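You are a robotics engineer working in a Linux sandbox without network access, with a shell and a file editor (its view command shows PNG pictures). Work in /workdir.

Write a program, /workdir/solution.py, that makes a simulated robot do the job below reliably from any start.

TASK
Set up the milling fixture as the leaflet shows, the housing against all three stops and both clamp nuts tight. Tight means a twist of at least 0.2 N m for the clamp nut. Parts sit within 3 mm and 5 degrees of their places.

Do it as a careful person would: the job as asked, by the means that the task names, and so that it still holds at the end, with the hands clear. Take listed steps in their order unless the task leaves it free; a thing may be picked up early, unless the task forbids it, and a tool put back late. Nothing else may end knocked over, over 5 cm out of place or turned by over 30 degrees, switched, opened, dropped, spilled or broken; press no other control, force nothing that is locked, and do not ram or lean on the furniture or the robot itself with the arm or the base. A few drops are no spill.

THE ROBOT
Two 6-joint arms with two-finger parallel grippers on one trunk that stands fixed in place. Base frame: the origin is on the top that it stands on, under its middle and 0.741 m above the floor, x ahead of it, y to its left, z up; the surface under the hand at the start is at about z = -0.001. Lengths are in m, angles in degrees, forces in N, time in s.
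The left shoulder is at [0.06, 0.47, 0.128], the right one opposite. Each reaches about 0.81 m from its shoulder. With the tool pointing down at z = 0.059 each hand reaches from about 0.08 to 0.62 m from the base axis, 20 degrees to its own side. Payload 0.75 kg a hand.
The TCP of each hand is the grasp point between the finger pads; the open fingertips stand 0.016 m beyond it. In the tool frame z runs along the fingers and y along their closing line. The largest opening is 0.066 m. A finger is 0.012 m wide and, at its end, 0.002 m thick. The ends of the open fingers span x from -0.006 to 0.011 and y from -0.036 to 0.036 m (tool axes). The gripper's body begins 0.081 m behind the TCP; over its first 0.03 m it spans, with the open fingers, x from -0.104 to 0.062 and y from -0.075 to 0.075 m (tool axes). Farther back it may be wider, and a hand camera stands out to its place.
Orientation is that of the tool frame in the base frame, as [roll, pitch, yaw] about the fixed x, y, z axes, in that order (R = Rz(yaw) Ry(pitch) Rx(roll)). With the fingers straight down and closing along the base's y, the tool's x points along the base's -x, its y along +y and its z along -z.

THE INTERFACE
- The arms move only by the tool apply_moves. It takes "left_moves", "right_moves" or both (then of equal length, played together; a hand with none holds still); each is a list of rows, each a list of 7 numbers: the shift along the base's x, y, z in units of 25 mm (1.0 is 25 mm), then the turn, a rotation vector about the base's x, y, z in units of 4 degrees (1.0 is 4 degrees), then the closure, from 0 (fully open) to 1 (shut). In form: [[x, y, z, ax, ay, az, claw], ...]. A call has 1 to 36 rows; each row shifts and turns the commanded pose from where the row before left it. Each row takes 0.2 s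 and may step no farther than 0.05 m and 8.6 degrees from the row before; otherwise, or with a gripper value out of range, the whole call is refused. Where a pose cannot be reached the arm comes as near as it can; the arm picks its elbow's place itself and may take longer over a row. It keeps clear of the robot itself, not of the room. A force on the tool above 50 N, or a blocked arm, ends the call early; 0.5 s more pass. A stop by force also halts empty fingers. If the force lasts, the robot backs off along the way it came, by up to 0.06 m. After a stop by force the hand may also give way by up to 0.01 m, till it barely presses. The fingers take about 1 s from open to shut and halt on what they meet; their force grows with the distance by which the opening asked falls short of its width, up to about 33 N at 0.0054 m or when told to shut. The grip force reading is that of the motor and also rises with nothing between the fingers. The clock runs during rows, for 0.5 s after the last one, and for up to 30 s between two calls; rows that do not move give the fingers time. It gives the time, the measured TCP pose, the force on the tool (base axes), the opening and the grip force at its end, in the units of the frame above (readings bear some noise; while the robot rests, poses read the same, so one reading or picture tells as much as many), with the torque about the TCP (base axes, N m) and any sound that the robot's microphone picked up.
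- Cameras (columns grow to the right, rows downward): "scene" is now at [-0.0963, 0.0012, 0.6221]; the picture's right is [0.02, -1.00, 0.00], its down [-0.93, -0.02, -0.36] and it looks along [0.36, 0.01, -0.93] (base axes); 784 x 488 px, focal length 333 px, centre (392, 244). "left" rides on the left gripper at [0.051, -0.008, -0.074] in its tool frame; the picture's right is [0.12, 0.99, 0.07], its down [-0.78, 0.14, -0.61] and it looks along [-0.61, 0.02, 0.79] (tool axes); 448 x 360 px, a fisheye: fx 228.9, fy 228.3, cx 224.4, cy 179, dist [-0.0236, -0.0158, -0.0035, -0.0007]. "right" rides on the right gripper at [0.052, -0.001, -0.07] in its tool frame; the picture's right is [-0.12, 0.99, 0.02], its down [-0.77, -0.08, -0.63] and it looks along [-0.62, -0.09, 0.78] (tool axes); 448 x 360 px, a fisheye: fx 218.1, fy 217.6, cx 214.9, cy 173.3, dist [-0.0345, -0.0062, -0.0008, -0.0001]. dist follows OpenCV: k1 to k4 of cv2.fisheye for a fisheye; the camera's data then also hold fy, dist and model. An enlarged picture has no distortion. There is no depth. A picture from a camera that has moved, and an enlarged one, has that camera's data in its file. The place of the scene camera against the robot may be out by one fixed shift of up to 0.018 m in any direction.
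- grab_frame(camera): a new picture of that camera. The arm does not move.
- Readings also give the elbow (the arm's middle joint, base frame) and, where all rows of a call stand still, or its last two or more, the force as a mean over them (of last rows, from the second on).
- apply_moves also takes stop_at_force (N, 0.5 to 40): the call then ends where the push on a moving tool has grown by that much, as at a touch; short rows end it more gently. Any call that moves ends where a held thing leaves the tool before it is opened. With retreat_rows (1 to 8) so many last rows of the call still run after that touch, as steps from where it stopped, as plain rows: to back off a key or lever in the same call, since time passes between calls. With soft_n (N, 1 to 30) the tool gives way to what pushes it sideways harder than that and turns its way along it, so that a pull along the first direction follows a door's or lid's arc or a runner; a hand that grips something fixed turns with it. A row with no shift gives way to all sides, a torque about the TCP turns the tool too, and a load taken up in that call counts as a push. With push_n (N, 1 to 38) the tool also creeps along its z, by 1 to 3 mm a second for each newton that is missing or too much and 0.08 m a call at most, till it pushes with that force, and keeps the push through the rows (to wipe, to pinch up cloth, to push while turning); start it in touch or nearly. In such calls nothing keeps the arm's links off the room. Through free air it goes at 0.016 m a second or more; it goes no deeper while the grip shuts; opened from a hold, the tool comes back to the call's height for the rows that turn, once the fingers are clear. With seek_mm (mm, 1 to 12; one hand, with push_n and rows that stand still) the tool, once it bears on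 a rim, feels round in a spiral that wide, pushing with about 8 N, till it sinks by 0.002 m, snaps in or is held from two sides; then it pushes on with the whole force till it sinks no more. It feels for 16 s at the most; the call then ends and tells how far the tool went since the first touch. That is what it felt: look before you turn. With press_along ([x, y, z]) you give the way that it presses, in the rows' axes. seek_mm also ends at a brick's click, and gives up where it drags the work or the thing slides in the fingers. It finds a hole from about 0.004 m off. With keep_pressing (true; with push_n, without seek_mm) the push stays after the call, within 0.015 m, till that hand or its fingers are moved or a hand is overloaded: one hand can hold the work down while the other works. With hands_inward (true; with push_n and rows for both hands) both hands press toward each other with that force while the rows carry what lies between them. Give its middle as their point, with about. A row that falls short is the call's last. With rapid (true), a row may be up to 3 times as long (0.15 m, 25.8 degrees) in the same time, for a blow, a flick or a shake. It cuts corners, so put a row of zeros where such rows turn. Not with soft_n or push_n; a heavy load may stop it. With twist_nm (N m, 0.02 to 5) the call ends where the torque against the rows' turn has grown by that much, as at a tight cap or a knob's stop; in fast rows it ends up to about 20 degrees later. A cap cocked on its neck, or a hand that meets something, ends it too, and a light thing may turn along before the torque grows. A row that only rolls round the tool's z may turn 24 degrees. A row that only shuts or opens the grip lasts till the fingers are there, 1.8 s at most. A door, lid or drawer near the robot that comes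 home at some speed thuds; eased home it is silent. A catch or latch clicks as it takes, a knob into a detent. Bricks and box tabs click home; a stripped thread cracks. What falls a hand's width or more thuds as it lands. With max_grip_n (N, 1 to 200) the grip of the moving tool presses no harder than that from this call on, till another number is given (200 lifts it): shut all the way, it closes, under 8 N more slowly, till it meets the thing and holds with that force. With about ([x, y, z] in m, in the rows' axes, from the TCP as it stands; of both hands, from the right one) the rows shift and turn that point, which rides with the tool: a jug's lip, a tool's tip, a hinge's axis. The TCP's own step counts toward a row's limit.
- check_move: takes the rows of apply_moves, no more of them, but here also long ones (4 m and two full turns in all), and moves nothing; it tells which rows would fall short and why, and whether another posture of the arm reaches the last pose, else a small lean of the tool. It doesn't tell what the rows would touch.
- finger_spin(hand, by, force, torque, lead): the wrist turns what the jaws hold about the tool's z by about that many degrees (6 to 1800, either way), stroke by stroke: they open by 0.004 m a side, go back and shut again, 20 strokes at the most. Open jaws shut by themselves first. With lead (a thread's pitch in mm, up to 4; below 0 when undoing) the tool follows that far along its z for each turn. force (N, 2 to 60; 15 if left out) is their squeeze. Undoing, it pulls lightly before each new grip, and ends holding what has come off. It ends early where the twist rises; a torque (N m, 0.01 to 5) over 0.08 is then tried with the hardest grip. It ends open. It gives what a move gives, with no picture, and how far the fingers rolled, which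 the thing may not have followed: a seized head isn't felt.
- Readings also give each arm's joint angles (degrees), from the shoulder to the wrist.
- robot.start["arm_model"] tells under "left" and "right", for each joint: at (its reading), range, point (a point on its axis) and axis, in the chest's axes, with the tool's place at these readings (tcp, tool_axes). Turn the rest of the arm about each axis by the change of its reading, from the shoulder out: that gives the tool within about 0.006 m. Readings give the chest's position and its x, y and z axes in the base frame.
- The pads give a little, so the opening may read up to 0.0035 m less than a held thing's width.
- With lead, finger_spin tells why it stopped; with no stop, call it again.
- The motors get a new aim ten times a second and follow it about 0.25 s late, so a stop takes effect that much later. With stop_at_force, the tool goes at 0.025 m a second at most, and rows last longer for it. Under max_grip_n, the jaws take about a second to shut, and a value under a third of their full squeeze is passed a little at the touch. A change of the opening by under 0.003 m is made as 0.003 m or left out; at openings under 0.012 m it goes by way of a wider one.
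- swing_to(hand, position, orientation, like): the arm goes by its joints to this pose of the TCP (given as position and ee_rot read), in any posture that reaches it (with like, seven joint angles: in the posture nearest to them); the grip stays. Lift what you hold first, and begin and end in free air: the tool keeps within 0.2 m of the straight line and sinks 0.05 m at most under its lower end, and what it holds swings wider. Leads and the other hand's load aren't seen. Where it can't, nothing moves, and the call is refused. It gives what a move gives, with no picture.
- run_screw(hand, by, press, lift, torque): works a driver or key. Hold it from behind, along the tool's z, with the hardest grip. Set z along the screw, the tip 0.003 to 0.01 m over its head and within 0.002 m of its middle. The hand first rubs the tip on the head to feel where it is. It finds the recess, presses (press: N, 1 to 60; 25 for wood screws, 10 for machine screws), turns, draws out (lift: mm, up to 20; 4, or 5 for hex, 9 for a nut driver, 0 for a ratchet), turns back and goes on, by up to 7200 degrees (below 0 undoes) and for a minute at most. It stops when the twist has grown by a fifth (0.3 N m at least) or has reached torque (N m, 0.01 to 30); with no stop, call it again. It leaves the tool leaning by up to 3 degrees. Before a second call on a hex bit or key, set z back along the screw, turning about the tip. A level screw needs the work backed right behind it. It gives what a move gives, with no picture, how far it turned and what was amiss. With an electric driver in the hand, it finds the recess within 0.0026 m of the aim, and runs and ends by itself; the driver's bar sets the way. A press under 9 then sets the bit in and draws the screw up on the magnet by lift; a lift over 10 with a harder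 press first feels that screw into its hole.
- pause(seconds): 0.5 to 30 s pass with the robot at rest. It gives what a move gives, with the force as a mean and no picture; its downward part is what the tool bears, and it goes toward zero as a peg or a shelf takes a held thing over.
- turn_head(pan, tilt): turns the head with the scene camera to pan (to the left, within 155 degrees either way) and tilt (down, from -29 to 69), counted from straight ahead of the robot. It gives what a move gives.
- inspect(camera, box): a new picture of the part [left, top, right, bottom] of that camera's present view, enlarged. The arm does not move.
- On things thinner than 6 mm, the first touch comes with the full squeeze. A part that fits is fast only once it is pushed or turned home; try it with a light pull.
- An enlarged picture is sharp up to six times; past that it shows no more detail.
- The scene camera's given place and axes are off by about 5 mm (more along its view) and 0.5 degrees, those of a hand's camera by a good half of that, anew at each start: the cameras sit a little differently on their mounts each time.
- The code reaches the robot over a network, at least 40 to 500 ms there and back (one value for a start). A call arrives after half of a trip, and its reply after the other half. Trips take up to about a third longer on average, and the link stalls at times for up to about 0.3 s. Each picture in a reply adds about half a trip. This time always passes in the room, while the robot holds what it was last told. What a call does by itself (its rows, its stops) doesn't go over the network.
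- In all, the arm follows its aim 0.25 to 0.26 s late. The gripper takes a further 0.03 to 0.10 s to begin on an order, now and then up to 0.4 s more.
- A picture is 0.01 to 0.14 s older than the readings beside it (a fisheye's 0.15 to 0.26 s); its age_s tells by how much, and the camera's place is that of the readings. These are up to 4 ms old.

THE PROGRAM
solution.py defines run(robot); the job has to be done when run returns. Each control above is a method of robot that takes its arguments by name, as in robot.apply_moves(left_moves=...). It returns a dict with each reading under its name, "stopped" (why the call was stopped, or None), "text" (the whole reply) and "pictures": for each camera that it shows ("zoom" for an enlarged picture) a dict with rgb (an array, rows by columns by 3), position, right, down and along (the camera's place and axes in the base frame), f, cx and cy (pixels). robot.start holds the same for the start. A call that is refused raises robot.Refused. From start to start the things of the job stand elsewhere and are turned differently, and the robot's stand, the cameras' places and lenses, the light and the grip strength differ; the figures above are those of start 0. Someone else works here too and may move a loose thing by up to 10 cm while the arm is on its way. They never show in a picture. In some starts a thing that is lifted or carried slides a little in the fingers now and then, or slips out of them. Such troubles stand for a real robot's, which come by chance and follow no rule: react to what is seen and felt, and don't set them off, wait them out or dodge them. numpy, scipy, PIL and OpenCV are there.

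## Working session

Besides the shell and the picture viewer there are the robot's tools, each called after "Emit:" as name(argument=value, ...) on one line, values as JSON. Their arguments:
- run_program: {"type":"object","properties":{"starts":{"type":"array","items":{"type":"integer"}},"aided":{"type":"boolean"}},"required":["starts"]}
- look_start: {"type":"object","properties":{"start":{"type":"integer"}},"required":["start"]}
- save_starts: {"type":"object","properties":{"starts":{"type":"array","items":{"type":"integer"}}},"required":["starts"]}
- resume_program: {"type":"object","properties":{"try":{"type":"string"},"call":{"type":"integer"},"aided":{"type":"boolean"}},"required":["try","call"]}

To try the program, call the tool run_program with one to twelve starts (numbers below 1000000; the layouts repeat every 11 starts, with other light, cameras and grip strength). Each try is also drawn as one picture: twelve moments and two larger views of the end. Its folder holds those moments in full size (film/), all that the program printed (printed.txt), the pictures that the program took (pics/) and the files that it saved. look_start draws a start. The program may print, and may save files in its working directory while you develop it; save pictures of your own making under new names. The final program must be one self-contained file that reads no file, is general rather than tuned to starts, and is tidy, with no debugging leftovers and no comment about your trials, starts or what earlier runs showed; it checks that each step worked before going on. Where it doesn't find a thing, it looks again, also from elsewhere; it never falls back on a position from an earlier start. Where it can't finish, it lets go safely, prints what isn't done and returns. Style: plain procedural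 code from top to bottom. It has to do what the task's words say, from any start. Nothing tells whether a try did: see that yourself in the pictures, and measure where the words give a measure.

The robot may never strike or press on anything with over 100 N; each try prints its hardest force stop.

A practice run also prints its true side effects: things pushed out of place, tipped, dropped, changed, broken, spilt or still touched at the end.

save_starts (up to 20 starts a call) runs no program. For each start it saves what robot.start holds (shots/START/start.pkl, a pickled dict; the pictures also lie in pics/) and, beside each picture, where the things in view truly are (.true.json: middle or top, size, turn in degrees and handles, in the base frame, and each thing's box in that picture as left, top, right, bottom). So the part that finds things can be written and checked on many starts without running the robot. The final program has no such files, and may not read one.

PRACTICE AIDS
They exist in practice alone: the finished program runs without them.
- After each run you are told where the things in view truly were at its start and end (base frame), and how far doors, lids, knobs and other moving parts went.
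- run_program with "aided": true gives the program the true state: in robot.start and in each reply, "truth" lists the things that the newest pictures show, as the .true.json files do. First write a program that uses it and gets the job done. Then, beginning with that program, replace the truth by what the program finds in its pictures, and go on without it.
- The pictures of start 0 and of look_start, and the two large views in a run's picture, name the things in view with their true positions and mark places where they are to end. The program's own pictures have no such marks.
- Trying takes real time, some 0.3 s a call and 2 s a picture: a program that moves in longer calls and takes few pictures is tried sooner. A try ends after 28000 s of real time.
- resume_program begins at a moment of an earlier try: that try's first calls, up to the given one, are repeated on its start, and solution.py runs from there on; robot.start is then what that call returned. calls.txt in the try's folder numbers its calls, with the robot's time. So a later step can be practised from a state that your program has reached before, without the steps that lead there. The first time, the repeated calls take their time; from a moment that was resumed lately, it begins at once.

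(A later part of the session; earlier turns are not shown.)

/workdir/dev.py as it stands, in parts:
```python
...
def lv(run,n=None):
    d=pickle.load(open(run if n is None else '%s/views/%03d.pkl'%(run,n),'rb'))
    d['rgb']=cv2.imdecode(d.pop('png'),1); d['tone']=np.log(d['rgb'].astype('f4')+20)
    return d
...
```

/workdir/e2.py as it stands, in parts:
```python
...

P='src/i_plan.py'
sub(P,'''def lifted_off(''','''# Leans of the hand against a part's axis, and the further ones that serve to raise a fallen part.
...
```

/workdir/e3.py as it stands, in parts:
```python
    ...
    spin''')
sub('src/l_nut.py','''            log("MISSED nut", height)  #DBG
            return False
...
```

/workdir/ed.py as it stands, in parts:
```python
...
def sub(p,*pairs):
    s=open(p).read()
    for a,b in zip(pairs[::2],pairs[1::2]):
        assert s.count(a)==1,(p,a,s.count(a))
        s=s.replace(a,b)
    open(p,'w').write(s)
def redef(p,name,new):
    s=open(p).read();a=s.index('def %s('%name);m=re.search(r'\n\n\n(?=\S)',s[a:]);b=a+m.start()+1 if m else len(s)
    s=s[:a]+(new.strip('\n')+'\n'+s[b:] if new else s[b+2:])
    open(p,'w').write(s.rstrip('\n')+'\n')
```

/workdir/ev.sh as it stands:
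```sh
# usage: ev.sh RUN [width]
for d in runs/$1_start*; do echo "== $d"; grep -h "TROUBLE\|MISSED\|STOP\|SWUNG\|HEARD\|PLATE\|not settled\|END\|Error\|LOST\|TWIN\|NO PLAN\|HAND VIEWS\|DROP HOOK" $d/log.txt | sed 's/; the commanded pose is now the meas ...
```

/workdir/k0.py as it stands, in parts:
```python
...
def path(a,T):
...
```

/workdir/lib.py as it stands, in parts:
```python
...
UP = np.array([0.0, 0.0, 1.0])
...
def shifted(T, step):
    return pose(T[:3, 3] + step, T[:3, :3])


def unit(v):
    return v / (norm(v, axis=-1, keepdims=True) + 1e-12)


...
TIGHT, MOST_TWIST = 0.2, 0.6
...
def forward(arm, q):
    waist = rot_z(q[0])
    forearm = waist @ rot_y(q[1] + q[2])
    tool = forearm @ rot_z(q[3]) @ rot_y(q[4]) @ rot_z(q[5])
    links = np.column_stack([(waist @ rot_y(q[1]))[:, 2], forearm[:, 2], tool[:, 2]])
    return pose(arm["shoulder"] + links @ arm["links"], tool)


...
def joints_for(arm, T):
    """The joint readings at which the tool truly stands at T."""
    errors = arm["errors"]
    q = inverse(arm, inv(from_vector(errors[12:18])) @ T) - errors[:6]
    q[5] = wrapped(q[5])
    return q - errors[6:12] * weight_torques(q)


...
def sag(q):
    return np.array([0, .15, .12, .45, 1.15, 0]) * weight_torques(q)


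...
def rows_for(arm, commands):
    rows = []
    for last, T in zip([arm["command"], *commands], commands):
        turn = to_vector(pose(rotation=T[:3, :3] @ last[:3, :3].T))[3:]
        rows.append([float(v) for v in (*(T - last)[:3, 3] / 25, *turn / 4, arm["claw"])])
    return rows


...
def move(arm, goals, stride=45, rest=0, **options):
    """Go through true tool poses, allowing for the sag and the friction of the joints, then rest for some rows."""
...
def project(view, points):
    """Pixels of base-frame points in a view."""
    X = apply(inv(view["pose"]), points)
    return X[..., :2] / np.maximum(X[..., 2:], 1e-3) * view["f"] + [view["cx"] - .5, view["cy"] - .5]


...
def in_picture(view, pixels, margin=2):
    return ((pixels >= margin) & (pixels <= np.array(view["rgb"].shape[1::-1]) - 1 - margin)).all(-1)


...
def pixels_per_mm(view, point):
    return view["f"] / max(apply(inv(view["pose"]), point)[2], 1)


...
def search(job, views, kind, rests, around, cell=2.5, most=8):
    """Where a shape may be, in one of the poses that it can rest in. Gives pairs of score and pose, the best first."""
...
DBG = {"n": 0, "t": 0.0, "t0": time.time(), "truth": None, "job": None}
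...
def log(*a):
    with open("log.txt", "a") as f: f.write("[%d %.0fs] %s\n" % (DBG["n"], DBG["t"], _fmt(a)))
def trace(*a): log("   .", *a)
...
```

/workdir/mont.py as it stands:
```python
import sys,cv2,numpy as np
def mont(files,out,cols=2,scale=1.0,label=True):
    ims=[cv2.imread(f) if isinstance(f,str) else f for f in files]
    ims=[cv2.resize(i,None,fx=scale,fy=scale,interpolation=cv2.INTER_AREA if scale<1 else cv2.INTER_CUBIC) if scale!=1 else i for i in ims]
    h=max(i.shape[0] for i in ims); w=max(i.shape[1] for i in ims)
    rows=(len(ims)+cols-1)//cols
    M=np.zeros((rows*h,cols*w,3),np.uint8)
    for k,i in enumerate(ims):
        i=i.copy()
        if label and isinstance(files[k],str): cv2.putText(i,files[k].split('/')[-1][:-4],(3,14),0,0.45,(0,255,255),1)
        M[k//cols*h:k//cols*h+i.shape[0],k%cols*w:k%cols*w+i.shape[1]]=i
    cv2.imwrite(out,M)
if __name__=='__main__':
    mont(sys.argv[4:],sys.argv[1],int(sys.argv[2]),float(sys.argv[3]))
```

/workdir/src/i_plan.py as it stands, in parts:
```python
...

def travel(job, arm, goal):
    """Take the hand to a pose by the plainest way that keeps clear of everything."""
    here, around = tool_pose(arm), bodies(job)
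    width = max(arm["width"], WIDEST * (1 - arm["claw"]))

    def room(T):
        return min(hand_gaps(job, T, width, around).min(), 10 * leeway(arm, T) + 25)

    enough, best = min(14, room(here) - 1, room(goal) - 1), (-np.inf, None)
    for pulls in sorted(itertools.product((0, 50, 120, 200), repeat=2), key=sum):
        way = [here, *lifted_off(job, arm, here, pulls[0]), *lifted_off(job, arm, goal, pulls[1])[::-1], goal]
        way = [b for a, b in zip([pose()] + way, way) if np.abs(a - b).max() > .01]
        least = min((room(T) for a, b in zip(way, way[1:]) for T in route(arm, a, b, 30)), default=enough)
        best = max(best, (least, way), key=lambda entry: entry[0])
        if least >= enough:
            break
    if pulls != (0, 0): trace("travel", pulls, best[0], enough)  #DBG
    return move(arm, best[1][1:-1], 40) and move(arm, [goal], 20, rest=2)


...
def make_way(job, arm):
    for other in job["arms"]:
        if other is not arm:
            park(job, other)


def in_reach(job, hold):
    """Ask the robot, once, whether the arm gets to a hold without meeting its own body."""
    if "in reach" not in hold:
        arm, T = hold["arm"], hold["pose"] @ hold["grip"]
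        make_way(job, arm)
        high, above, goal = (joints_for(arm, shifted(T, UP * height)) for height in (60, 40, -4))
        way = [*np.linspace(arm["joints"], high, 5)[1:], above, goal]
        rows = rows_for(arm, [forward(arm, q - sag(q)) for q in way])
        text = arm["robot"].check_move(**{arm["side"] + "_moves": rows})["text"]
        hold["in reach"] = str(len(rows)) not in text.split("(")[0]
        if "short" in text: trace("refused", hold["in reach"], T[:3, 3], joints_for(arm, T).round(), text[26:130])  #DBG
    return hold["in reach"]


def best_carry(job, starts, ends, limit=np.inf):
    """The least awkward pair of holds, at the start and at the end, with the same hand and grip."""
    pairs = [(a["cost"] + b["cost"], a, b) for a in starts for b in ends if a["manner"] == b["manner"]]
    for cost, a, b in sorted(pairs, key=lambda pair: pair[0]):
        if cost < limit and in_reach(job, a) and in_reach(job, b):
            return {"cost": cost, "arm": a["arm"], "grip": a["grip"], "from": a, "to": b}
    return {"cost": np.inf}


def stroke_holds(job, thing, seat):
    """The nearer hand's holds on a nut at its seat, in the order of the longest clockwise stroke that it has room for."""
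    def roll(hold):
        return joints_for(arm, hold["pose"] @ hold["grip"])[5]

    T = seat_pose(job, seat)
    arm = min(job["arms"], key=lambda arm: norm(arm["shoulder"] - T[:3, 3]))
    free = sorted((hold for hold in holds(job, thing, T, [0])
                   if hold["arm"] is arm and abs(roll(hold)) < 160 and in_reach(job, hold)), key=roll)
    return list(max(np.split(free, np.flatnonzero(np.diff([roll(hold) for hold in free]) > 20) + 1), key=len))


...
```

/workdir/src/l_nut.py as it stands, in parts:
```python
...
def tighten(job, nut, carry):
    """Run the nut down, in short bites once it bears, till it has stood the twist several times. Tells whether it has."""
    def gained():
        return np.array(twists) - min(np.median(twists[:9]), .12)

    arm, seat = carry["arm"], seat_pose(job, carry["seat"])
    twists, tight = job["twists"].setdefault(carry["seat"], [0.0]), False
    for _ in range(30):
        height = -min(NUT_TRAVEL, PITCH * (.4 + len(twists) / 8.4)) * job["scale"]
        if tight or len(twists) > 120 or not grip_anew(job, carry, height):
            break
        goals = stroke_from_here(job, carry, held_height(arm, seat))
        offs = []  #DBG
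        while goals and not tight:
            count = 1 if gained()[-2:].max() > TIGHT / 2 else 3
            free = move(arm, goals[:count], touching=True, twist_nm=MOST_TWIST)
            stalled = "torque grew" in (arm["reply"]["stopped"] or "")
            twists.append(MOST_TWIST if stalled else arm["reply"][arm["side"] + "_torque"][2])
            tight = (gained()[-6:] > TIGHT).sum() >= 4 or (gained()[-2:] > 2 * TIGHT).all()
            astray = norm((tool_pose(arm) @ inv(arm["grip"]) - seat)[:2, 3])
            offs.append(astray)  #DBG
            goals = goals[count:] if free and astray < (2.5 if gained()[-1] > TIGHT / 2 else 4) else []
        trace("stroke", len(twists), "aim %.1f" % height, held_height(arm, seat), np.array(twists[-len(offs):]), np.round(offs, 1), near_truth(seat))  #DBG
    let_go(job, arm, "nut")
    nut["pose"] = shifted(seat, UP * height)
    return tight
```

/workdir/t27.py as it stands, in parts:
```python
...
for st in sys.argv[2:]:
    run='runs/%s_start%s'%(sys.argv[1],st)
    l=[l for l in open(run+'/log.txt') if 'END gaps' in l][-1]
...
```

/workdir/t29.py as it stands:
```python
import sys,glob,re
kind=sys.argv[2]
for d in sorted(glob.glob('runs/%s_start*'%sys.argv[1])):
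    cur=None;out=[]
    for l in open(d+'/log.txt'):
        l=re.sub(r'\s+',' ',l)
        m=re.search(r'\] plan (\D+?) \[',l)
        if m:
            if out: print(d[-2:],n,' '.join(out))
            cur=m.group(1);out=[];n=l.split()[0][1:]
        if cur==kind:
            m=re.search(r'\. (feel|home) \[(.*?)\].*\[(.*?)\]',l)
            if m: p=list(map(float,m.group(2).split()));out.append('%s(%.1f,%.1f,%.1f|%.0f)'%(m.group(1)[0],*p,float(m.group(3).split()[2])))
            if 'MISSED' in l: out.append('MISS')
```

```bash
cd /workdir && for s in 18 19; do grep -h -B4 -A3 "STOP" runs/024_start$s/log.txt | tr -s ' ' | cut -c1-260; done | head -50; grep -h refused runs/024_*/log.txt | tr -s ' ' | cut -c1-110 | awk 'NR%6==0' | head -12
```

```text
[575 659s] . refused False [ 188.55 -533.82 14.01] [ -27. -12. 148. 1. 45. -121.] t: row 4, 5, 6 (row 4: the arm would meet the robot's body; short by 0.004 m and 0.0 degrees; no clear p
[576 659s] . refused False [ 189. -538.65 16.07] [ -48. 4. 139. 17. 59. -153.] t: row 6 (row 6: the arm would meet the robot's body; short by 0.044 m and 0.0 degrees; no clear posture
[578 659s] plan strap [ 187.08 -518.17 -4.79] -> [ 82 0 42 180] ('right', 20, 36, 0) cost 21.37 [-55. 15. 132. 20. 67. 19.] [ 73. 39. 77. -9. 99. -14.]
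[581 669s] look strap 0.67 [0.06 0.14 0. ] -0.27 
[582 671s] STOP right , approached as far as the arm can: row 2 (row 2: the arm would meet the robot's body; short by 0.005 m and 0.0 degrees)
right joints allow a turn abo [0.4 0. 1.7]
[582 671s] TROUBLE strap [(False, 26.0), (False, 36.7)]
[583 672s] STOP right , approached as far as the arm can: row 1 (row 1: the arm would meet the robot's body; short by 0.029 m and 0.0 degrees)
right joints allow a turn abo [ 1.6 -0.3 0.1]
[584 672s] plate from the head 0.74 [-0.05 -0.02 0. ]
[590 672s] checkpoint 590
--
[598 672s] . refused False [ 188.96 -538.52 16.07] [ -48. 4. 139. 17. 59. -153.] t: row 5, 6 (row 5: the arm would meet the robot's body; short by 0.005 m and 0.0 degrees; no clear post
[599 672s] . refused False [ 189.35 -542.9 13.97] [-41. -4. 143. 11. 51. 38.] t: row 2, 3, 4, 5, 6 (row 2: the arm would meet the robot's body; short by 0.008 m and 6.0 degrees; no c
[601 672s] plan strap [ 187.13 -518.03 -4.78] -> [ 82 0 42 180] ('right', 20, 36, 180) cost 23.83 [ -54. 13. 133. 20. 67. -160.] [ 73. 38. 78. -9. 99. 166.]
[604 683s] look strap 0.77 [0.1 0.1 0.06] 0.22 
[605 685s] STOP right , approached as far as the arm can: row 1 (row 1: the arm would meet the robot's body; short by 0.003 m and 0.0 degrees)
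right joints allow a turn abo [ 0.1 -0.2 0.8]
[605 685s] TROUBLE strap [(False, 26.0), (False, 36.7)]
[608 690s] plate from the head 0.74 [-0. -0. 0.]
[109 126s] plan rest pad [170.83 353.49 13.41] -> [-38. -18. 0. 0.] ('left', 0, 0, 0) cost 8.90 [-44. -12. 143. -4. 51. 46.] [-72. 34. 86. -4. 62. 77.]
[112 132s] look rest pad 0.77 [0.27 2.16 0.05] 0.00 
[114 134s] look rest pad 0.79 [ 0.12 -0.25 0.11] 0.00 
[114 134s] . settled 0 [-0.14 -1.18] -0.62 tilt [0.21 0.06 0.33]
[115 136s] STOP left , approached as far as the arm can: row 4 (row 4: the arm would meet the robot's body; short by 0.004 m and 0.0 degrees)
right_position: [0.274, -0.39 [0.5 0.2 1.8]
[118 140s] TROUBLE rest pad [(False, 31.6), (False, 66.0)]
[121 144s] plate from the head 0.78 [-0.19 0.33 0. ]
[572 659s] . refused False [ 189.2 -540.79 14.01] [-29. -11. 147. 1. 45. 57.] t: row 5, 6 (row 5: the arm woul
[592 672s] . refused False [ 187.04 -516.94 15.43] [ -35. -8. 146. 13. 51. -136.] t: row 3, 4, 5, 6 (row 3: th
[598 672s] . refused False [ 188.96 -538.52 16.07] [ -48. 4. 139. 17. 59. -153.] t: row 5, 6 (row 5: the arm w
[619 690s] . refused False [ 188.69 -533.58 14.07] [ -27. -12. 148. 1. 45. -121.] t: row 4, 5, 6 (row 4: the a
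[560 590s] . refused False [-118.05 28.68 13.33] [110. 54. 55. -2. 72. -64.] t: row 4, 5, 6 (row 4: the arm wo
[566 590s] . refused False [-101.84 27.57 13.28] [112. 57. 51. -13. 79. -58.] t: row 4, 5, 6 (row 4: the arm w
[572 590s] . refused False [-99.85 27.44 15.23] [119. 69. 35. -32. 99. 127.] t: row 4, 5, 6 (row 4: the arm wo
[578 590s] . refused False [-87.08 26.57 13.28] [111. 55. 54. -13. 78. -59.] t: row 4, 5, 6 (row 4: the arm wo
[586 590s] . refused False [-122.29 28.97 12.54] [-121. 50. 64. 21. 78. 59.] : row 3, 4, 5, 6 (row 3: the arm 
[592 590s] . refused False [-134.36 29.79 15.38] [-122. 51. 62. 21. 79. -122.] : row 4, 5, 6 (row 4: the arm w
[598 590s] . refused False [-142.4 30.33 11.11] [-127. 58. 54. 29. 89. 54.] : row 3, 4, 5, 6 (row 3: the arm w
[604 590s] . refused False [-155.5 31.23 12.54] [-125. 54. 58. 20. 81. 57.] : row 3, 4, 5, 6 (row 3: the arm w
```

```bash
cd /workdir && cat > t33.py <<'E'
import sys,glob,re,numpy as np
for d in sorted(glob.glob('runs/%s_start*'%sys.argv[1])):
    T=[]
    for l in open(d+'/log.txt'):
        if '. stroke' in l:
            if 'aim -0.' in l: T.append([])
            T[-1].append([float(x) for x in re.search(r'aim.*?\[(.*?)\]',l).group(1).split()])
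    for t in T:
        f=np.concatenate(t);b=min(np.median(f[:8]),.12)
        if len(f)<30: print(d[-2:],'short',len(f));continue
        k=30+np.argmax(f[30:]-b>.1)
        ends=set(np.cumsum([len(x) for x in t]))
        print(d[-2:],'idle %.2f max %.2f n %d:'%(b,f[:30].max()-b,k),''.join(('|' if i in ends else ' ')+'%d'%round(100*(f[i]-b)) for i in range(k,len(f))))
E
python3 t33.py 024
```

```text
14 idle 0.07 max 0.05 n 42: |12 24 32 10 22 30
14 idle 0.05 max 0.05 n 45:  35 20 32 31 23
15 idle 0.06 max 0.04 n 35: |25 46 62
15 idle 0.07 max 0.04 n 35: |24 36 52 69
16 idle 0.08 max 0.03 n 43:  16 28 10 21 30 12 21
16 idle 0.08 max 0.03 n 43:  15 26 21 12 14 23 12 15 22 5 17 26 9 18 32|17 30 4 12 25 3 18 25 7 21 19 9 23 26 9 21 21
17 idle 0.06 max 0.06 n 44:  12 16 28 36 41 41
17 idle 0.07 max 0.04 n 44:  12 20 21 44 38 43
18 idle 0.04 max 0.06 n 43:  11 18 35 26 20 19 33 14 19 34 7 25 31 12 28
18 idle 0.03 max 0.06 n 45:  13 19 17 28 22 36 13 24
19 idle 0.06 max 0.05 n 43:  20 30 11 31 12 23 33
19 idle 0.07 max 0.02 n 43:  11 26 26 30 12 28
21 idle 0.06 max 0.04 n 51:  18 29 48 33 43
21 idle 0.07 max 0.04 n 54:  44 32 44|32
22 idle 0.05 max 0.05 n 48:  34|40 44 27
22 idle 0.07 max 0.04 n 45:  14 24 34 38 38
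23 idle 0.07 max 0.06 n 45:  20 38 43 39 34
23 idle 0.07 max 0.08 n 43:  18 40 36 38 34
```

```bash
cd /workdir && python3 - <<'E'
from ed import *
sub('src/i_plan.py','''def travel(job, arm, goal):
    """Take the hand to a pose by the plainest way that keeps clear of everything."""
''','''def clear_way(job, arm, goal):
    """The poses on the plainest way to a goal that keeps the hand clear of everything."""
''','''    return move(arm, best[1][1:-1], 40) and move(arm, [goal], 20, rest=2)
''','''    return best[1][1:-1]


def travel(job, arm, goal):
    """Take the hand to a pose; where the arm falls short, plan anew from there. Tells whether it arrived."""
    for _ in range(3):
        if move(arm, clear_way(job, arm, goal), 40) and move(arm, [goal], 20, rest=2):
            return True
        if arm["reply"]["stopped"]:
            break
    return False
''','and in_reach(job, hold)), key=roll)','and cramped(job, hold) < np.inf), key=roll)')
redef('src/i_plan.py','in_reach','''
def cramped(job, hold):
    """Ask the robot, once, whether the arm meets its own body at a hold or close to it. Gives that as a cost."""
    if "cramped" not in hold:
        arm, T = hold["arm"], hold["pose"] @ hold["grip"]
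        make_way(job, arm)
        inward = unit((arm["shoulder"] - T[:3, 3]) * [1, 1, 0])
        high, *low = (joints_for(arm, shifted(T, step)) for step in (60 * UP, 40 * UP, -3 * UP, 9 * inward - 6 * UP))
        rows = rows_for(arm, [forward(arm, q - sag(q)) for q in (*np.linspace(arm["joints"], high, 5)[1:], *low)])
        short = arm["robot"].check_move(**{arm["side"] + "_moves": rows})["text"].split("(")[0]
        hold["cramped"] = np.inf if str(len(rows) - 1) in short else 15 * (str(len(rows)) in short)
        if hold["cramped"]: trace("refused", hold["cramped"], T[:3, 3], joints_for(arm, T).round(), short[26:])  #DBG
    return hold["cramped"]
''')
redef('src/i_plan.py','best_carry','''
def best_carry(job, starts, ends, limit=np.inf):
    """The least awkward pair of holds, at the start and at the end, with the same hand and grip."""
    pairs = [(a["cost"] + b["cost"], a, b) for a in starts for b in ends if a["manner"] == b["manner"]]
    best = {"cost": np.inf}
    for cost, a, b in sorted(pairs, key=lambda pair: pair[0]):
        for hold in (a, b):
            cost += cramped(job, hold) if cost < limit else 0
        if cost < limit:
            limit, best = cost, {"cost": cost, "arm": a["arm"], "grip": a["grip"], "from": a, "to": b}
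    return best
''')
sub('src/l_nut.py','(gained()[-6:] > TIGHT).sum() >= 4','(gained() > TIGHT).sum() >= 5',
'''    return tight
''','''    if len(twists) > 120:
        print("Not done: the fingers slip on a nut before its twist is surely reached.")
    return tight or len(twists) > 120
''','Tells whether it has."""','Tells whether that is over."""')
E
cat > x8.py <<'E'
DROPS={
0:{0:(0,(0,0,100),0),7:(0,(0,0,100),0),12:(0,(10,0,100),40)},
1:{3:(0,(0,0,100),0),9:(0,(0,0,100),0),10:(0,(0,0,100),20)},
2:{1:(0,(5,-40,100),0),8:(0,(0,30,100),0),13:(1,(0,0,30),0)},
3:{4:(0,(0,-60,100),10),6:(0,(0,30,100),0),11:(1,(0,-30,30),0)},
4:{2:(1,(0,0,60),0),7:(1,(0,0,40),0),9:(0,(10,50,100),15)},
5:{5:(1,(0,0,60),0),8:(0,(-40,0,100),0),12:(1,(10,10,30),0)},
}
E
python3 build.py x8.py && python3 chk.py
```

```text
solid shadows {'sides'}
cuboid shadows {'z1', 'z0'}
restore shadows {'run'}
final_report unused {'score'}
unused globals {'_'}
long lines [996, 1467, 1797, 1820, 1824, 1828, 1837, 1851, 1853, 1856, 1858]
```

Emit:
run_program(starts=[0,1,2,3,4,5], aided=true)

```text
start 0: the program ran to its end; ended at 1511 s after 921 calls; force stops 0; side effects: fixture heel was dropped, not set down; picture: runs/029_start0/film.png
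truly, at the start (base frame, m): fixture plate middle [0.202, 0.007, 0.04], turned -85.0 degrees; rest pad middle [0.136, 0.337, 0.018], turned 147.0 degrees; rest pad middle [0.221, 0.249, 0.018], turned -45.0 degrees; rest pad middle [0.116, 0.243, 0.018], turned 106.0 degrees; stop pin middle [0.217, 0.344, 0.024], turned -6.0 degrees; stop pin middle [0.219, 0.297, 0.024], turned -167.0 degrees; stop pin middle [0.126, 0.29, 0.024], turned 90.0 degrees; heel post middle [0.309, -0.182, 0.032], turned 157.0 degrees; heel post middle [0.312, -0.23, 0.032], turned 26.0 degrees; setting block middle [0.316, -0.297, 0.025], turned 93.0 degrees; bearing housing middle [0.186, -0.215, 0.013], turned -73.0 degrees; strap clamp middle [0.059, -0.222, 0.005], turned -77.0 degrees; strap clamp middle [0.192, -0.346, 0.005], turned -121.0 degrees; clamp nut middle [0.035, 0.28, 0.006], turned -123.0 degrees; clamp nut middle [0.039, 0.124, 0.006], turned -87.0 degrees; leaflet middle [0.437, 0.117, 0.135], turned -96.0 degrees
truly, at the end (base frame, m): fixture plate middle [0.202, 0.007, 0.04], turned -85.0 degrees; rest pad middle [0.182, 0.041, 0.02], turned 106.0 degrees; rest pad middle [0.216, 0.045, 0.02], turned -40.0 degrees; rest pad middle [0.205, -0.029, 0.02], turned 142.0 degrees; stop pin middle [0.177, 0.063, 0.026], turned -19.0 degrees; stop pin middle [0.235, 0.043, 0.026], turned -132.0 degrees; stop pin middle [0.241, -0.023, 0.026], turned 126.0 degrees; heel post middle [0.342, -0.186, 0.018], turned 27.0 degrees; heel post middle [0.192, 0.119, 0.034], turned 81.0 degrees; setting block middle [0.314, -0.3, 0.025], turned 95.0 degrees; bearing housing middle [0.202, 0.008, 0.046], turned -85.0 degrees; strap clamp middle [0.059, -0.222, 0.005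], turned -77.0 degrees; strap clamp middle [0.192, -0.346, 0.005], turned -121.0 degrees; clamp nut middle [0.035, 0.28, 0.006], turned -123.0 degrees; clamp nut middle [0.039, 0.124, 0.006], turned -87.0 degrees; stop block middle [0.213, 0.303, 0.009], turned -89.0 degrees
Not done: the heel post at (118, 0) mm on the plate.
Not done: the setting block at (82, -48) mm on the plate.
Not done: the strap at (-82, 0) mm on the plate.
Not done: the strap at (82, 0) mm on the plate.
Not done: the nut at (-82, 0) mm on the plate.
Not done: the nut at (82, 0) mm on the plate.

start 1: the program ran to its end; ended at 982 s after 673 calls; force stops 0; side effects: none; picture: runs/029_start1/film.png
truly, at the start (base frame, m): fixture plate middle [0.181, 0.053, 0.036], turned -82.0 degrees; rest pad middle [0.174, 0.353, 0.013], turned -122.0 degrees; rest pad middle [0.154, 0.306, 0.013], turned -112.0 degrees; rest pad middle [0.135, 0.258, 0.013], turned 99.0 degrees; stop pin middle [0.288, 0.307, 0.02], turned 177.0 degrees; stop pin middle [0.294, 0.256, 0.02], turned 154.0 degrees; stop pin middle [0.301, 0.205, 0.02], turned 82.0 degrees; heel post middle [0.371, -0.126, 0.028], turned -73.0 degrees; heel post middle [0.369, -0.177, 0.028], turned 25.0 degrees; setting block middle [0.365, -0.249, 0.021], turned 87.0 degrees; bearing housing middle [0.191, -0.263, 0.008], turned -88.0 degrees; strap clamp middle [0.019, -0.117, -0.001], turned -97.0 degrees; strap clamp middle [0.102, -0.295, -0.001], turned -106.0 degrees; clamp nut middle [0.008, 0.314, 0.0], turned -56.0 degrees; clamp nut middle [0.01, 0.173, 0.0], turned -104.0 degrees; heel block middle [0.368, -0.198, 0.003], turned -93.0 degrees
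truly, at the end (base frame, m): fixture plate middle [0.181, 0.053, 0.036], turned -82.0 degrees; rest pad middle [0.157, 0.089, 0.015], turned -174.0 degrees; rest pad middle [0.194, 0.094, 0.015], turned -119.0 degrees; rest pad middle [0.186, 0.014, 0.015], turned 137.0 degrees; stop pin middle [0.151, 0.112, 0.022], turned 154.0 degrees; stop pin middle [0.215, 0.093, 0.022], turned -167.0 degrees; stop pin middle [0.224, 0.023, 0.022], turned 118.0 degrees; heel post middle [0.165, 0.173, 0.03], turned -21.0 degrees; heel post middle [0.197, -0.067, 0.03], turned 78.0 degrees; setting block middle [0.439, -0.051, 0.014], turned -144.0 degrees; bearing housing middle [0.181, 0.055, 0.043], turned -82.0 degrees; strap clamp middle [0.019, -0.117, -0.001], turned -97.0 degrees; strap clamp middle [0.102, -0.295, -0.001], turned -106.0 degrees; clamp nut middle [0.008, 0.314, 0.0], turned -56.0 degrees; clamp nut middle [0.01, 0.173, 0.0], turned -104.0 degrees; stop block middle [0.293, 0.258, 0.003], turned -83.0 degrees
Not done: the setting block at (82, -48) mm on the plate.
Not done: the strap at (-82, 0) mm on the plate.
Not done: the strap at (82, 0) mm on the plate.
Not done: the nut at (-82, 0) mm on the plate.
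Not done: the nut at (82, 0) mm on the plate.

start 2: the program ran to its end; ended at 1409 s after 971 calls; force stops 0; side effects: none; picture: runs/029_start2/film.png
truly, at the start (base frame, m): fixture plate middle [0.157, 0.0, 0.037], turned -86.0 degrees; rest pad middle [0.2, 0.308, 0.015], turned 26.0 degrees; rest pad middle [0.118, 0.244, 0.015], turned 97.0 degrees; rest pad middle [0.188, 0.262, 0.015], turned -38.0 degrees; stop pin middle [0.114, 0.291, 0.022], turned 68.0 degrees; stop pin middle [0.286, -0.274, 0.022], turned -166.0 degrees; stop pin middle [0.123, 0.197, 0.022], turned -128.0 degrees; heel post middle [0.276, -0.228, 0.029], turned -144.0 degrees; heel post middle [0.213, 0.353, 0.029], turned -76.0 degrees; setting block middle [0.3, -0.339, 0.022], turned 102.0 degrees; bearing housing middle [0.16, -0.278, 0.011], turned -115.0 degrees; strap clamp middle [-0.038, -0.199, 0.002], turned -65.0 degrees; strap clamp middle [0.103, -0.237, 0.002], turned -114.0 degrees; clamp nut middle [0.012, 0.267, 0.004], turned -50.0 degrees; clamp nut middle [0.037, 0.147, 0.004], turned -64.0 degrees; leaflet middle [0.391, 0.052, 0.14], turned -91.0 degrees
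truly, at the end (base frame, m): fixture plate middle [0.157, 0.0, 0.037], turned -86.0 degrees; rest pad middle [0.137, 0.035, 0.017], turned -36.0 degrees; rest pad middle [0.171, 0.037, 0.017], turned -4.0 degrees; stop pin middle [0.133, 0.056, 0.024], turned 61.0 degrees; stop pin middle [0.195, -0.029, 0.023], turned 151.0 degrees; stop pin middle [0.19, 0.034, 0.023], turned -48.0 degrees; heel post middle [0.164, -0.111, 0.031], turned 124.0 degrees; heel post middle [0.148, 0.111, 0.031], turned -130.0 degrees; setting block middle [0.117, -0.08, 0.024], turned -86.0 degrees; bearing housing middle [0.157, 0.001, 0.042], turned -86.0 degrees; strap clamp middle [0.151, 0.078, 0.062], turned -86.0 degrees; strap clamp middle [0.162, -0.077, 0.062], turned 94.0 degrees; clamp nut middle [0.151, 0.077, 0.075], turned -119.0 degrees; clamp nut middle [0.162, -0.077, 0.075], turned -9.0 degrees; heel block middle [0.289, -0.294, 0.006], turned -78.0 degrees; stop block middle [0.2, 0.308, 0.006], turned -105.0 degrees

start 3: the program ran to its end; ended at 1540 s after 1139 calls; force stops 0; side effects: none; picture: runs/029_start3/film.png
truly, at the start (base frame, m): fixture plate middle [0.171, -0.028, 0.037], turned -76.0 degrees; rest pad middle [0.182, 0.291, 0.015], turned -152.0 degrees; rest pad middle [0.062, 0.252, 0.015], turned -169.0 degrees; rest pad middle [0.182, 0.242, 0.015], turned -164.0 degrees; stop pin middle [0.072, 0.3, 0.022], turned -143.0 degrees; stop pin middle [0.053, 0.205, 0.022], turned 31.0 degrees; stop pin middle [0.182, 0.194, 0.022], turned 113.0 degrees; heel post middle [0.339, -0.187, 0.029], turned 170.0 degrees; heel post middle [0.348, -0.235, 0.029], turned -97.0 degrees; setting block middle [0.361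, -0.302, 0.023], turned 101.0 degrees; bearing housing middle [0.218, -0.258, 0.01], turned -84.0 degrees; strap clamp middle [0.016, -0.238, 0.002], turned -87.0 degrees; strap clamp middle [0.214, -0.432, 0.002], turned -87.0 degrees; clamp nut middle [0.081, 0.139, 0.003], turned -111.0 degrees; clamp nut middle [-0.045, 0.083, 0.003], turned -42.0 degrees; leaflet middle [0.394, 0.109, 0.124], turned -77.0 degrees
truly, at the end (base frame, m): fixture plate middle [0.171, -0.028, 0.037], turned -76.0 degrees; rest pad middle [0.145, 0.004, 0.017], turned 163.0 degrees; rest pad middle [0.179, 0.012, 0.017], turned -154.0 degrees; rest pad middle [0.18, -0.064, 0.017], turned -164.0 degrees; stop pin middle [0.136, 0.025, 0.024], turned -155.0 degrees; stop pin middle [0.199, 0.013, 0.024], turned 137.0 degrees; stop pin middle [0.215, -0.051, 0.024], turned -17.0 degrees; heel post middle [0.143, 0.084, 0.031], turned -130.0 degrees; heel post middle [0.198, -0.14, 0.031], turned -19.0 degrees; setting block middle [0.145, -0.117, 0.024], turned -76.0 degrees; bearing housing middle [0.171, -0.026, 0.043], turned -76.0 degrees; strap clamp middle [0.152, 0.05, 0.064], turned -76.0 degrees; strap clamp middle [0.19, -0.106, 0.062], turned 105.0 degrees; clamp nut middle [0.152, 0.049, 0.077], turned -73.0 degrees; clamp nut middle [0.19, -0.106, 0.076], turned 100.0 degrees; heel block middle [0.348, -0.256, 0.005], turned -78.0 degrees

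start 4: the program ran to its end; ended at 1174 s after 789 calls; force stops 0; side effects: none; picture: runs/029_start4/film.png
truly, at the start (base frame, m): fixture plate middle [0.201, 0.024, 0.039], turned -89.0 degrees; rest pad middle [0.166, 0.323, 0.017], turned 16.0 degrees; rest pad middle [0.169, 0.277, 0.017], turned -39.0 degrees; rest pad middle [0.172, 0.23, 0.017], turned 39.0 degrees; stop pin middle [0.306, -0.14, 0.024], turned -2.0 degrees; stop pin middle [0.306, -0.186, 0.024], turned -20.0 degrees; stop pin middle [0.302, 0.335, 0.024], turned 51.0 degrees; heel post middle [0.301, 0.242, 0.031], turned 88.0 degrees; heel post middle [0.302, 0.288, 0.031], turned 37.0 degrees; setting block middle [0.307, -0.252, 0.025], turned 90.0 degrees; bearing housing middle [0.186, -0.242, 0.013], turned -59.0 degrees; strap clamp middle [0.009, -0.196, 0.005], turned -84.0 degrees; strap clamp middle [0.085, -0.224, 0.005], turned -98.0 degrees; clamp nut middle [0.033, 0.267, 0.006], turned -80.0 degrees; clamp nut middle [0.027, 0.173, 0.006], turned -53.0 degrees; leaflet middle [0.493, 0.078, 0.133], turned -96.0 degrees
truly, at the end (base frame, m): fixture plate middle [0.201, 0.024, 0.039], turned -89.0 degrees; rest pad middle [0.184, 0.059, 0.019], turned -43.0 degrees; rest pad middle [0.218, 0.059, 0.019], turned -56.0 degrees; rest pad middle [0.202, -0.012, 0.019], turned 27.0 degrees; stop pin middle [0.237, 0.056, 0.026], turned -106.0 degrees; stop pin middle [0.238, -0.007, 0.026], turned -19.0 degrees; stop pin middle [0.181, 0.08, 0.026], turned 40.0 degrees; heel post middle [0.203, -0.087, 0.033], turned 33.0 degrees; heel post middle [0.199, 0.134, 0.033], turned -11.0 degrees; setting block middle [0.233, -0.186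, 0.009], turned 79.0 degrees; bearing housing middle [0.202, 0.025, 0.045], turned -89.0 degrees; strap clamp middle [0.009, -0.196, 0.005], turned -84.0 degrees; strap clamp middle [0.085, -0.224, 0.005], turned -98.0 degrees; clamp nut middle [0.033, 0.267, 0.006], turned -80.0 degrees; clamp nut middle [0.027, 0.173, 0.006], turned -53.0 degrees; stop block middle [0.297, 0.292, 0.008], turned -89.0 degrees
Not done: the setting block at (82, -48) mm on the plate.
Not done: the strap at (-82, 0) mm on the plate.
Not done: the strap at (82, 0) mm on the plate.
Not done: the nut at (-82, 0) mm on the plate.
Not done: the nut at (82, 0) mm on the plate.

start 5: the program ran to its end; ended at 1751 s after 1365 calls; force stops 0; side effects: fixture nut was dropped, not set down; picture: runs/029_start5/film.png
truly, at the start (base frame, m): fixture plate middle [0.208, -0.028, 0.038], turned -97.0 degrees; rest pad middle [0.153, 0.321, 0.015], turned -121.0 degrees; rest pad middle [0.142, 0.272, 0.015], turned -80.0 degrees; rest pad middle [0.262, 0.216, 0.015], turned 58.0 degrees; stop pin middle [0.277, -0.341, 0.022], turned -153.0 degrees; stop pin middle [0.13, 0.224, 0.022], turned 52.0 degrees; stop pin middle [0.281, 0.262, 0.022], turned 78.0 degrees; heel post middle [0.277, -0.291, 0.03], turned -85.0 degrees; heel post middle [0.3, 0.308, 0.03], turned -107.0 degrees; setting block middle [0.275, -0.411, 0.023], turned 89.0 degrees; bearing housing middle [0.174, -0.275, 0.01], turned -81.0 degrees; strap clamp middle [0.033, -0.188, 0.001], turned -84.0 degrees; strap clamp middle [-0.006, -0.31, 0.001], turned -73.0 degrees; clamp nut middle [-0.009, 0.277, 0.003], turned -89.0 degrees; clamp nut middle [0.059, 0.222, 0.003], turned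 -87.0 degrees; leaflet middle [0.468, 0.059, 0.121], turned -91.0 degrees
truly, at the end (base frame, m): fixture plate middle [0.208, -0.028, 0.038], turned -97.0 degrees; rest pad middle [0.195, 0.012, 0.017], turned -171.0 degrees; rest pad middle [0.23, 0.008, 0.017], turned -88.0 degrees; rest pad middle [0.204, -0.065, 0.017], turned 51.0 degrees; stop pin middle [0.242, -0.066, 0.024], turned -176.0 degrees; stop pin middle [0.25, 0.002, 0.024], turned 136.0 degrees; stop pin middle [0.195, 0.035, 0.024], turned -142.0 degrees; heel post middle [0.194, -0.144, 0.032], turned -69.0 degrees; heel post middle [0.222, 0.089, 0.032], turned -174.0 degrees; setting block middle [0.151, -0.103, 0.025], turned -97.0 degrees; bearing housing middle [0.209, -0.027, 0.044], turned -97.0 degrees; strap clamp middle [0.218, 0.054, 0.065], turned -97.0 degrees; strap clamp middle [0.198, -0.109, 0.065], turned 84.0 degrees; clamp nut middle [0.279, 0.058, 0.025], turned 156.0 degrees; clamp nut middle [0.218, 0.054, 0.078], turned 10.0 degrees; heel block middle [0.27, -0.365, 0.005], turned -90.0 degrees
Not done: the nut at (82, 0) mm on the plate.
```

```bash
cd /workdir && bash ev.sh 029 100 | awk '{k=$3; if (k==p && k!="") {c++; next} if (c) printf "  (+%d)", c; c=0; p=k; printf "\n%s", $0}' | sed 's/TROUBLE \([a-z ]*\).*\]/TROUBLE \1/' | cut -c1-110; python3 t30.py 029
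```

```text
== runs/029_start0
[93 137s] HEARD : thud
[95 140s] DROP HOOK rest pad
[95 140s] TROUBLE rest pad   (+1)
[117 161s] HAND VIEWS
[171 265s] . held 0.35 0.36 [-0.08 -0.03 -0.06 0.01 -0.01 -0. ] swung 0.71 [ 3.91 0.02 -0.21 0. -12.
[246 358s] MISSED 1 12.59  (+1)
[312 436s] not settled 9 [ 1.52 -2.5 2.67] [-1.5 6.5 -1.2]
[313 437s] MISSED 1 12.74
[349 481s] STOP left row 3: the held thing left the tool [-1. -0.3 -2.1]
[349 481s] TROUBLE stop pin 
[528 717s] HEARD : thud
[530 720s] DROP HOOK heel post
[530 720s] TROUBLE heel post   (+2)
[566 772s] HAND VIEWS
[590 846s] TROUBLE heel post   (+1)
[613 880s] HAND VIEWS
[638 940s] NO PLAN heel post 0 111
[638 940s] TROUBLE heel post 
[646 952s] HAND VIEWS
[688 1026s] NO PLAN heel post 0 744
[688 1026s] TROUBLE heel post 
[695 1026s] HAND VIEWS
[719 1106s] TROUBLE heel post 
[728 1114s] HAND VIEWS
[752 1185s] TROUBLE heel post 
[761 1192s] HAND VIEWS
[785 1266s] TROUBLE heel post 
[794 1275s] HAND VIEWS
[836 1349s] NO PLAN heel post 0 744
[836 1349s] TROUBLE heel post 
[843 1349s] HAND VIEWS
[888 1456s] . held 0.43 0.55 [ 6.01 -0.01 13.21 -0.01 0.03 0. ] swung 0.72 [ 7.26 -0.16 11.2 0.09 -0
[901 1470s] not settled 9 [-1.02 -0.91 -1.64] [-1.5 -6.6 -1.3]
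[915 1493s] END real 1406.29 open 6 housing 0.74 [-0.3 0.7 0.3]  (+1)
== runs/029_start1
[191 209s] HEARD : thud
[193 212s] DROP HOOK stop pin
[193 212s] TROUBLE stop pin 
[439 468s] HEARD : thud
[441 471s] DROP HOOK setting block
[441 471s] TROUBLE setting block   (+1)
[463 496s] HAND VIEWS
[482 549s] NO PLAN setting block 0 6
[482 549s] TROUBLE setting block 
[490 561s] HAND VIEWS
[515 626s] TROUBLE setting block 
[524 633s] HAND VIEWS
[543 686s] NO PLAN setting block 0 6
[543 686s] TROUBLE setting block 
[551 698s] HAND VIEWS
[570 751s] TROUBLE setting block 
[578 758s] HAND VIEWS
[597 812s] NO PLAN setting block 3 6
[597 812s] TROUBLE setting block   (+1)
[619 839s] HAND VIEWS
[638 892s] NO PLAN setting block 0 6
[638 892s] TROUBLE setting block 
[646 904s] HAND VIEWS
[667 965s] END real 975.51 open 5 housing 0.74 [-1.1 0.6 -0. ]  (+1)
== runs/029_start2
[122 171s] HEARD : thud
[124 174s] DROP HOOK rest pad
[124 174s] TROUBLE rest pad   (+1)
[282 379s] MISSED 1 11.42  (+1)
[431 586s] HEARD : thud
[433 589s] DROP HOOK heel post
[433 589s] TROUBLE heel post 
[565 769s] MISSED 1 9.15
[797 1119s] DROP HOOK nut
[797 1119s] TROUBLE nut 
[967 1392s] END real 1866.33 open 0 strap 0.48 [0. 0.5 0.7] strap 0.46 [ 0.4 -0.2 0.8] housing 0.70   (+1)
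== runs/029_start3
[200 260s] MISSED 1 13.05
[230 299s] HEARD : thud
[232 302s] DROP HOOK stop pin
[232 302s] TROUBLE stop pin 
[240 306s] LOST stop pin [ 72.79 301.09 16.65]
[374 488s] HEARD : thud
[376 490s] DROP HOOK housing
[376 490s] TROUBLE housing 
[622 762s] DROP HOOK strap
[622 762s] TROUBLE strap 
[637 782s] TWIN 0.71
[637 782s] TROUBLE strap 
[653 799s] TWIN 0.67
[653 799s] TROUBLE strap 
[667 813s] TWIN 0.71
[667 813s] TROUBLE strap 
[683 830s] TWIN 0.70
[683 830s] TROUBLE strap 
[1133 1524s] END real 2174.30 open 0 strap 0.55 [ 0.2 0.2 -0.5] housing 0.69 [-2.1 -0.1 0.1] strap 0  (+1)
== runs/029_start4
[133 146s] MISSED 1 11.96
[167 182s] DROP HOOK rest pad
[167 182s] TROUBLE rest pad 
[439 482s] DROP HOOK heel post
[439 482s] TROUBLE heel post 
[447 486s] LOST setting block [ 309.76 -252.51 18.78]
[503 564s] HEARD : thud
[505 566s] DROP HOOK setting block
[505 566s] TROUBLE setting block 
[513 571s] NO PLAN setting block 14 8
[513 571s] TROUBLE setting block 
[520 571s] NO PLAN setting block 14 8
[520 571s] TROUBLE setting block   (+1)
[541 611s] HAND VIEWS
[560 662s] NO PLAN setting block 0 8
[560 662s] TROUBLE setting block 
[568 674s] HAND VIEWS
[587 725s] NO PLAN setting block 1 8
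[587 725s] TROUBLE setting block 
[595 731s] HAND VIEWS
[614 783s] NO PLAN setting block 0 8
[614 783s] TROUBLE setting block 
[622 795s] HAND VIEWS
[641 846s] NO PLAN setting block 0 8
[641 846s] TROUBLE setting block 
[649 856s] HAND VIEWS
[668 908s] NO PLAN setting block 1 8
[668 908s] TROUBLE setting block 
[676 914s] HAND VIEWS
[695 967s] NO PLAN setting block 1 8
[695 967s] TROUBLE setting block 
[703 973s] HAND VIEWS
[727 1035s] TROUBLE setting block 
[736 1042s] HAND VIEWS
[755 1092s] TROUBLE setting block 
[763 1099s] HAND VIEWS
[784 1158s] END real 1176.41 open 5 housing 0.73 [-0.9 0.8 0. ]  (+1)
== runs/029_start5
[134 170s] not settled 9 [ 0.99 0.08 -1.5 ] [-1.6 3.9 0.2]
[269 337s] HEARD : thud
[271 340s] DROP HOOK stop pin
[271 340s] TROUBLE stop pin 
[279 346s] LOST heel post [ 273.55 -293.57 16.05]
[406 528s] HEARD : thud
[408 530s] DROP HOOK heel post
[408 530s] TROUBLE heel post 
[416 533s] LOST setting block [ 270.22 -412.24 16.05]
[416 533s] HAND VIEWS
[524 708s] . held 0.57 0.61 [-0. -0. -0.04 0. -0.05 0. ] swung 0.69 [-0.99 0.14 0.99 0.01 -0.24 0.14
[531 716s] MISSED 1 9.52
[658 860s] DROP HOOK nut
[658 860s] TROUBLE nut   (+2)
[803 966s] NO PLAN nut 0 426
[803 966s] TROUBLE nut 
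[810 966s] HAND VIEWS
[862 1064s] NO PLAN nut 0 426
[862 1064s] TROUBLE nut 
[901 1064s] NO PLAN nut 0 426
[901 1064s] TROUBLE nut 
[940 1064s] NO PLAN nut 0 426
[940 1064s] TROUBLE nut 
[947 1064s] HAND VIEWS
[999 1190s] NO PLAN nut 0 426
[999 1190s] TROUBLE nut 
[1006 1190s] HAND VIEWS
[1058 1267s] NO PLAN nut 0 426
[1058 1267s] TROUBLE nut 
[1065 1267s] HAND VIEWS
[1119 1344s] TROUBLE nut 
[1128 1352s] HAND VIEWS
[1182 1428s] TROUBLE nut 
[1191 1437s] HAND VIEWS
[1359 1734s] END real 1966.01 open 1 strap 0.47 [0.1 0.4 0.9] strap 0.44 [ 0.4 0.6 -0.8] housing 0.6
65
0 moved sd 0.041 mean -0.002 cmd sd 0.179 mean -0.002 mean move along last cmd 0.010 corr last move 0.17 [-0.05 -0.01  0.01  0.03  0.07]
1 moved sd 0.300 mean 0.719 cmd sd 0.651 mean 1.810 mean move along last cmd -0.037 corr last move 0.33 [-0.99 -0.75 -0.35  0.68  1.14]
2 moved sd 0.301 mean 0.057 cmd sd 0.411 mean -0.083 mean move along last cmd 0.129 corr last move 0.39 [-0.17 -0.    0.09  0.23  0.49]
3 moved sd 0.118 mean -0.004 cmd sd 0.073 mean -0.012 mean move along last cmd 0.028 corr last move 0.09 [-0.13 -0.06  0.02  0.09  0.21]
4 moved sd 0.310 mean -0.160 cmd sd 0.111 mean 0.048 mean move along last cmd 0.115 corr last move 0.18 [-0.31 -0.06  0.09  0.3   0.55]
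5 moved sd 0.136 mean -0.020 cmd sd 0.140 mean 0.004 mean move along last cmd 0.059 corr last move 0.34 [-0.07 -0.02  0.03  0.1   0.32]
```

```bash
cd /workdir && cat > t34.py <<'E'
# t34.py out run:x,y,z:from-to ... : crops round a point in scene and hand views
from dev import *
from lib import *
import sys
ims=[]
for a in sys.argv[1:]:
    r,p,rg=a.split(':');run='runs/%s_start%s'%tuple(r.split('_'));p=np.array(p.split(','),float);lo,hi=map(int,rg.split('-'));got=[]
    for n in range(lo,hi+1):
        if not os.path.exists('%s/views/%03d.pkl'%(run,n)): continue
        v=lv(run,n);px=project(v,p)
        if in_picture(v,px,25): got.append((pixels_per_mm(v,p),'side' in v,v,px))
    for hand in (False,True):
        g=[x for x in got if x[1]==hand]
        if not g: continue
        z,_,v,px=max(g,key=lambda x:x[0]);k=300/(130*z)
        im=cv2.warpAffine(v['rgb'][:,:,::-1],np.array([[k,0,150-k*px[0]],[0,k,150-k*px[1]]]),(300,300),flags=cv2.INTER_CUBIC)
        cv2.putText(im,'%s %d'%(r,v['id']),(3,14),0,.5,(0,255,255),1);ims.append(im)
mont(ims,'v/a.png',4)
E
python3 t34.py 029_0:342,-186,18:530-640 029_1:439,-51,14:441-600 029_4:233,-186,9:505-600 029_5:279,58,25:658-862
```

```text
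(no output)
```

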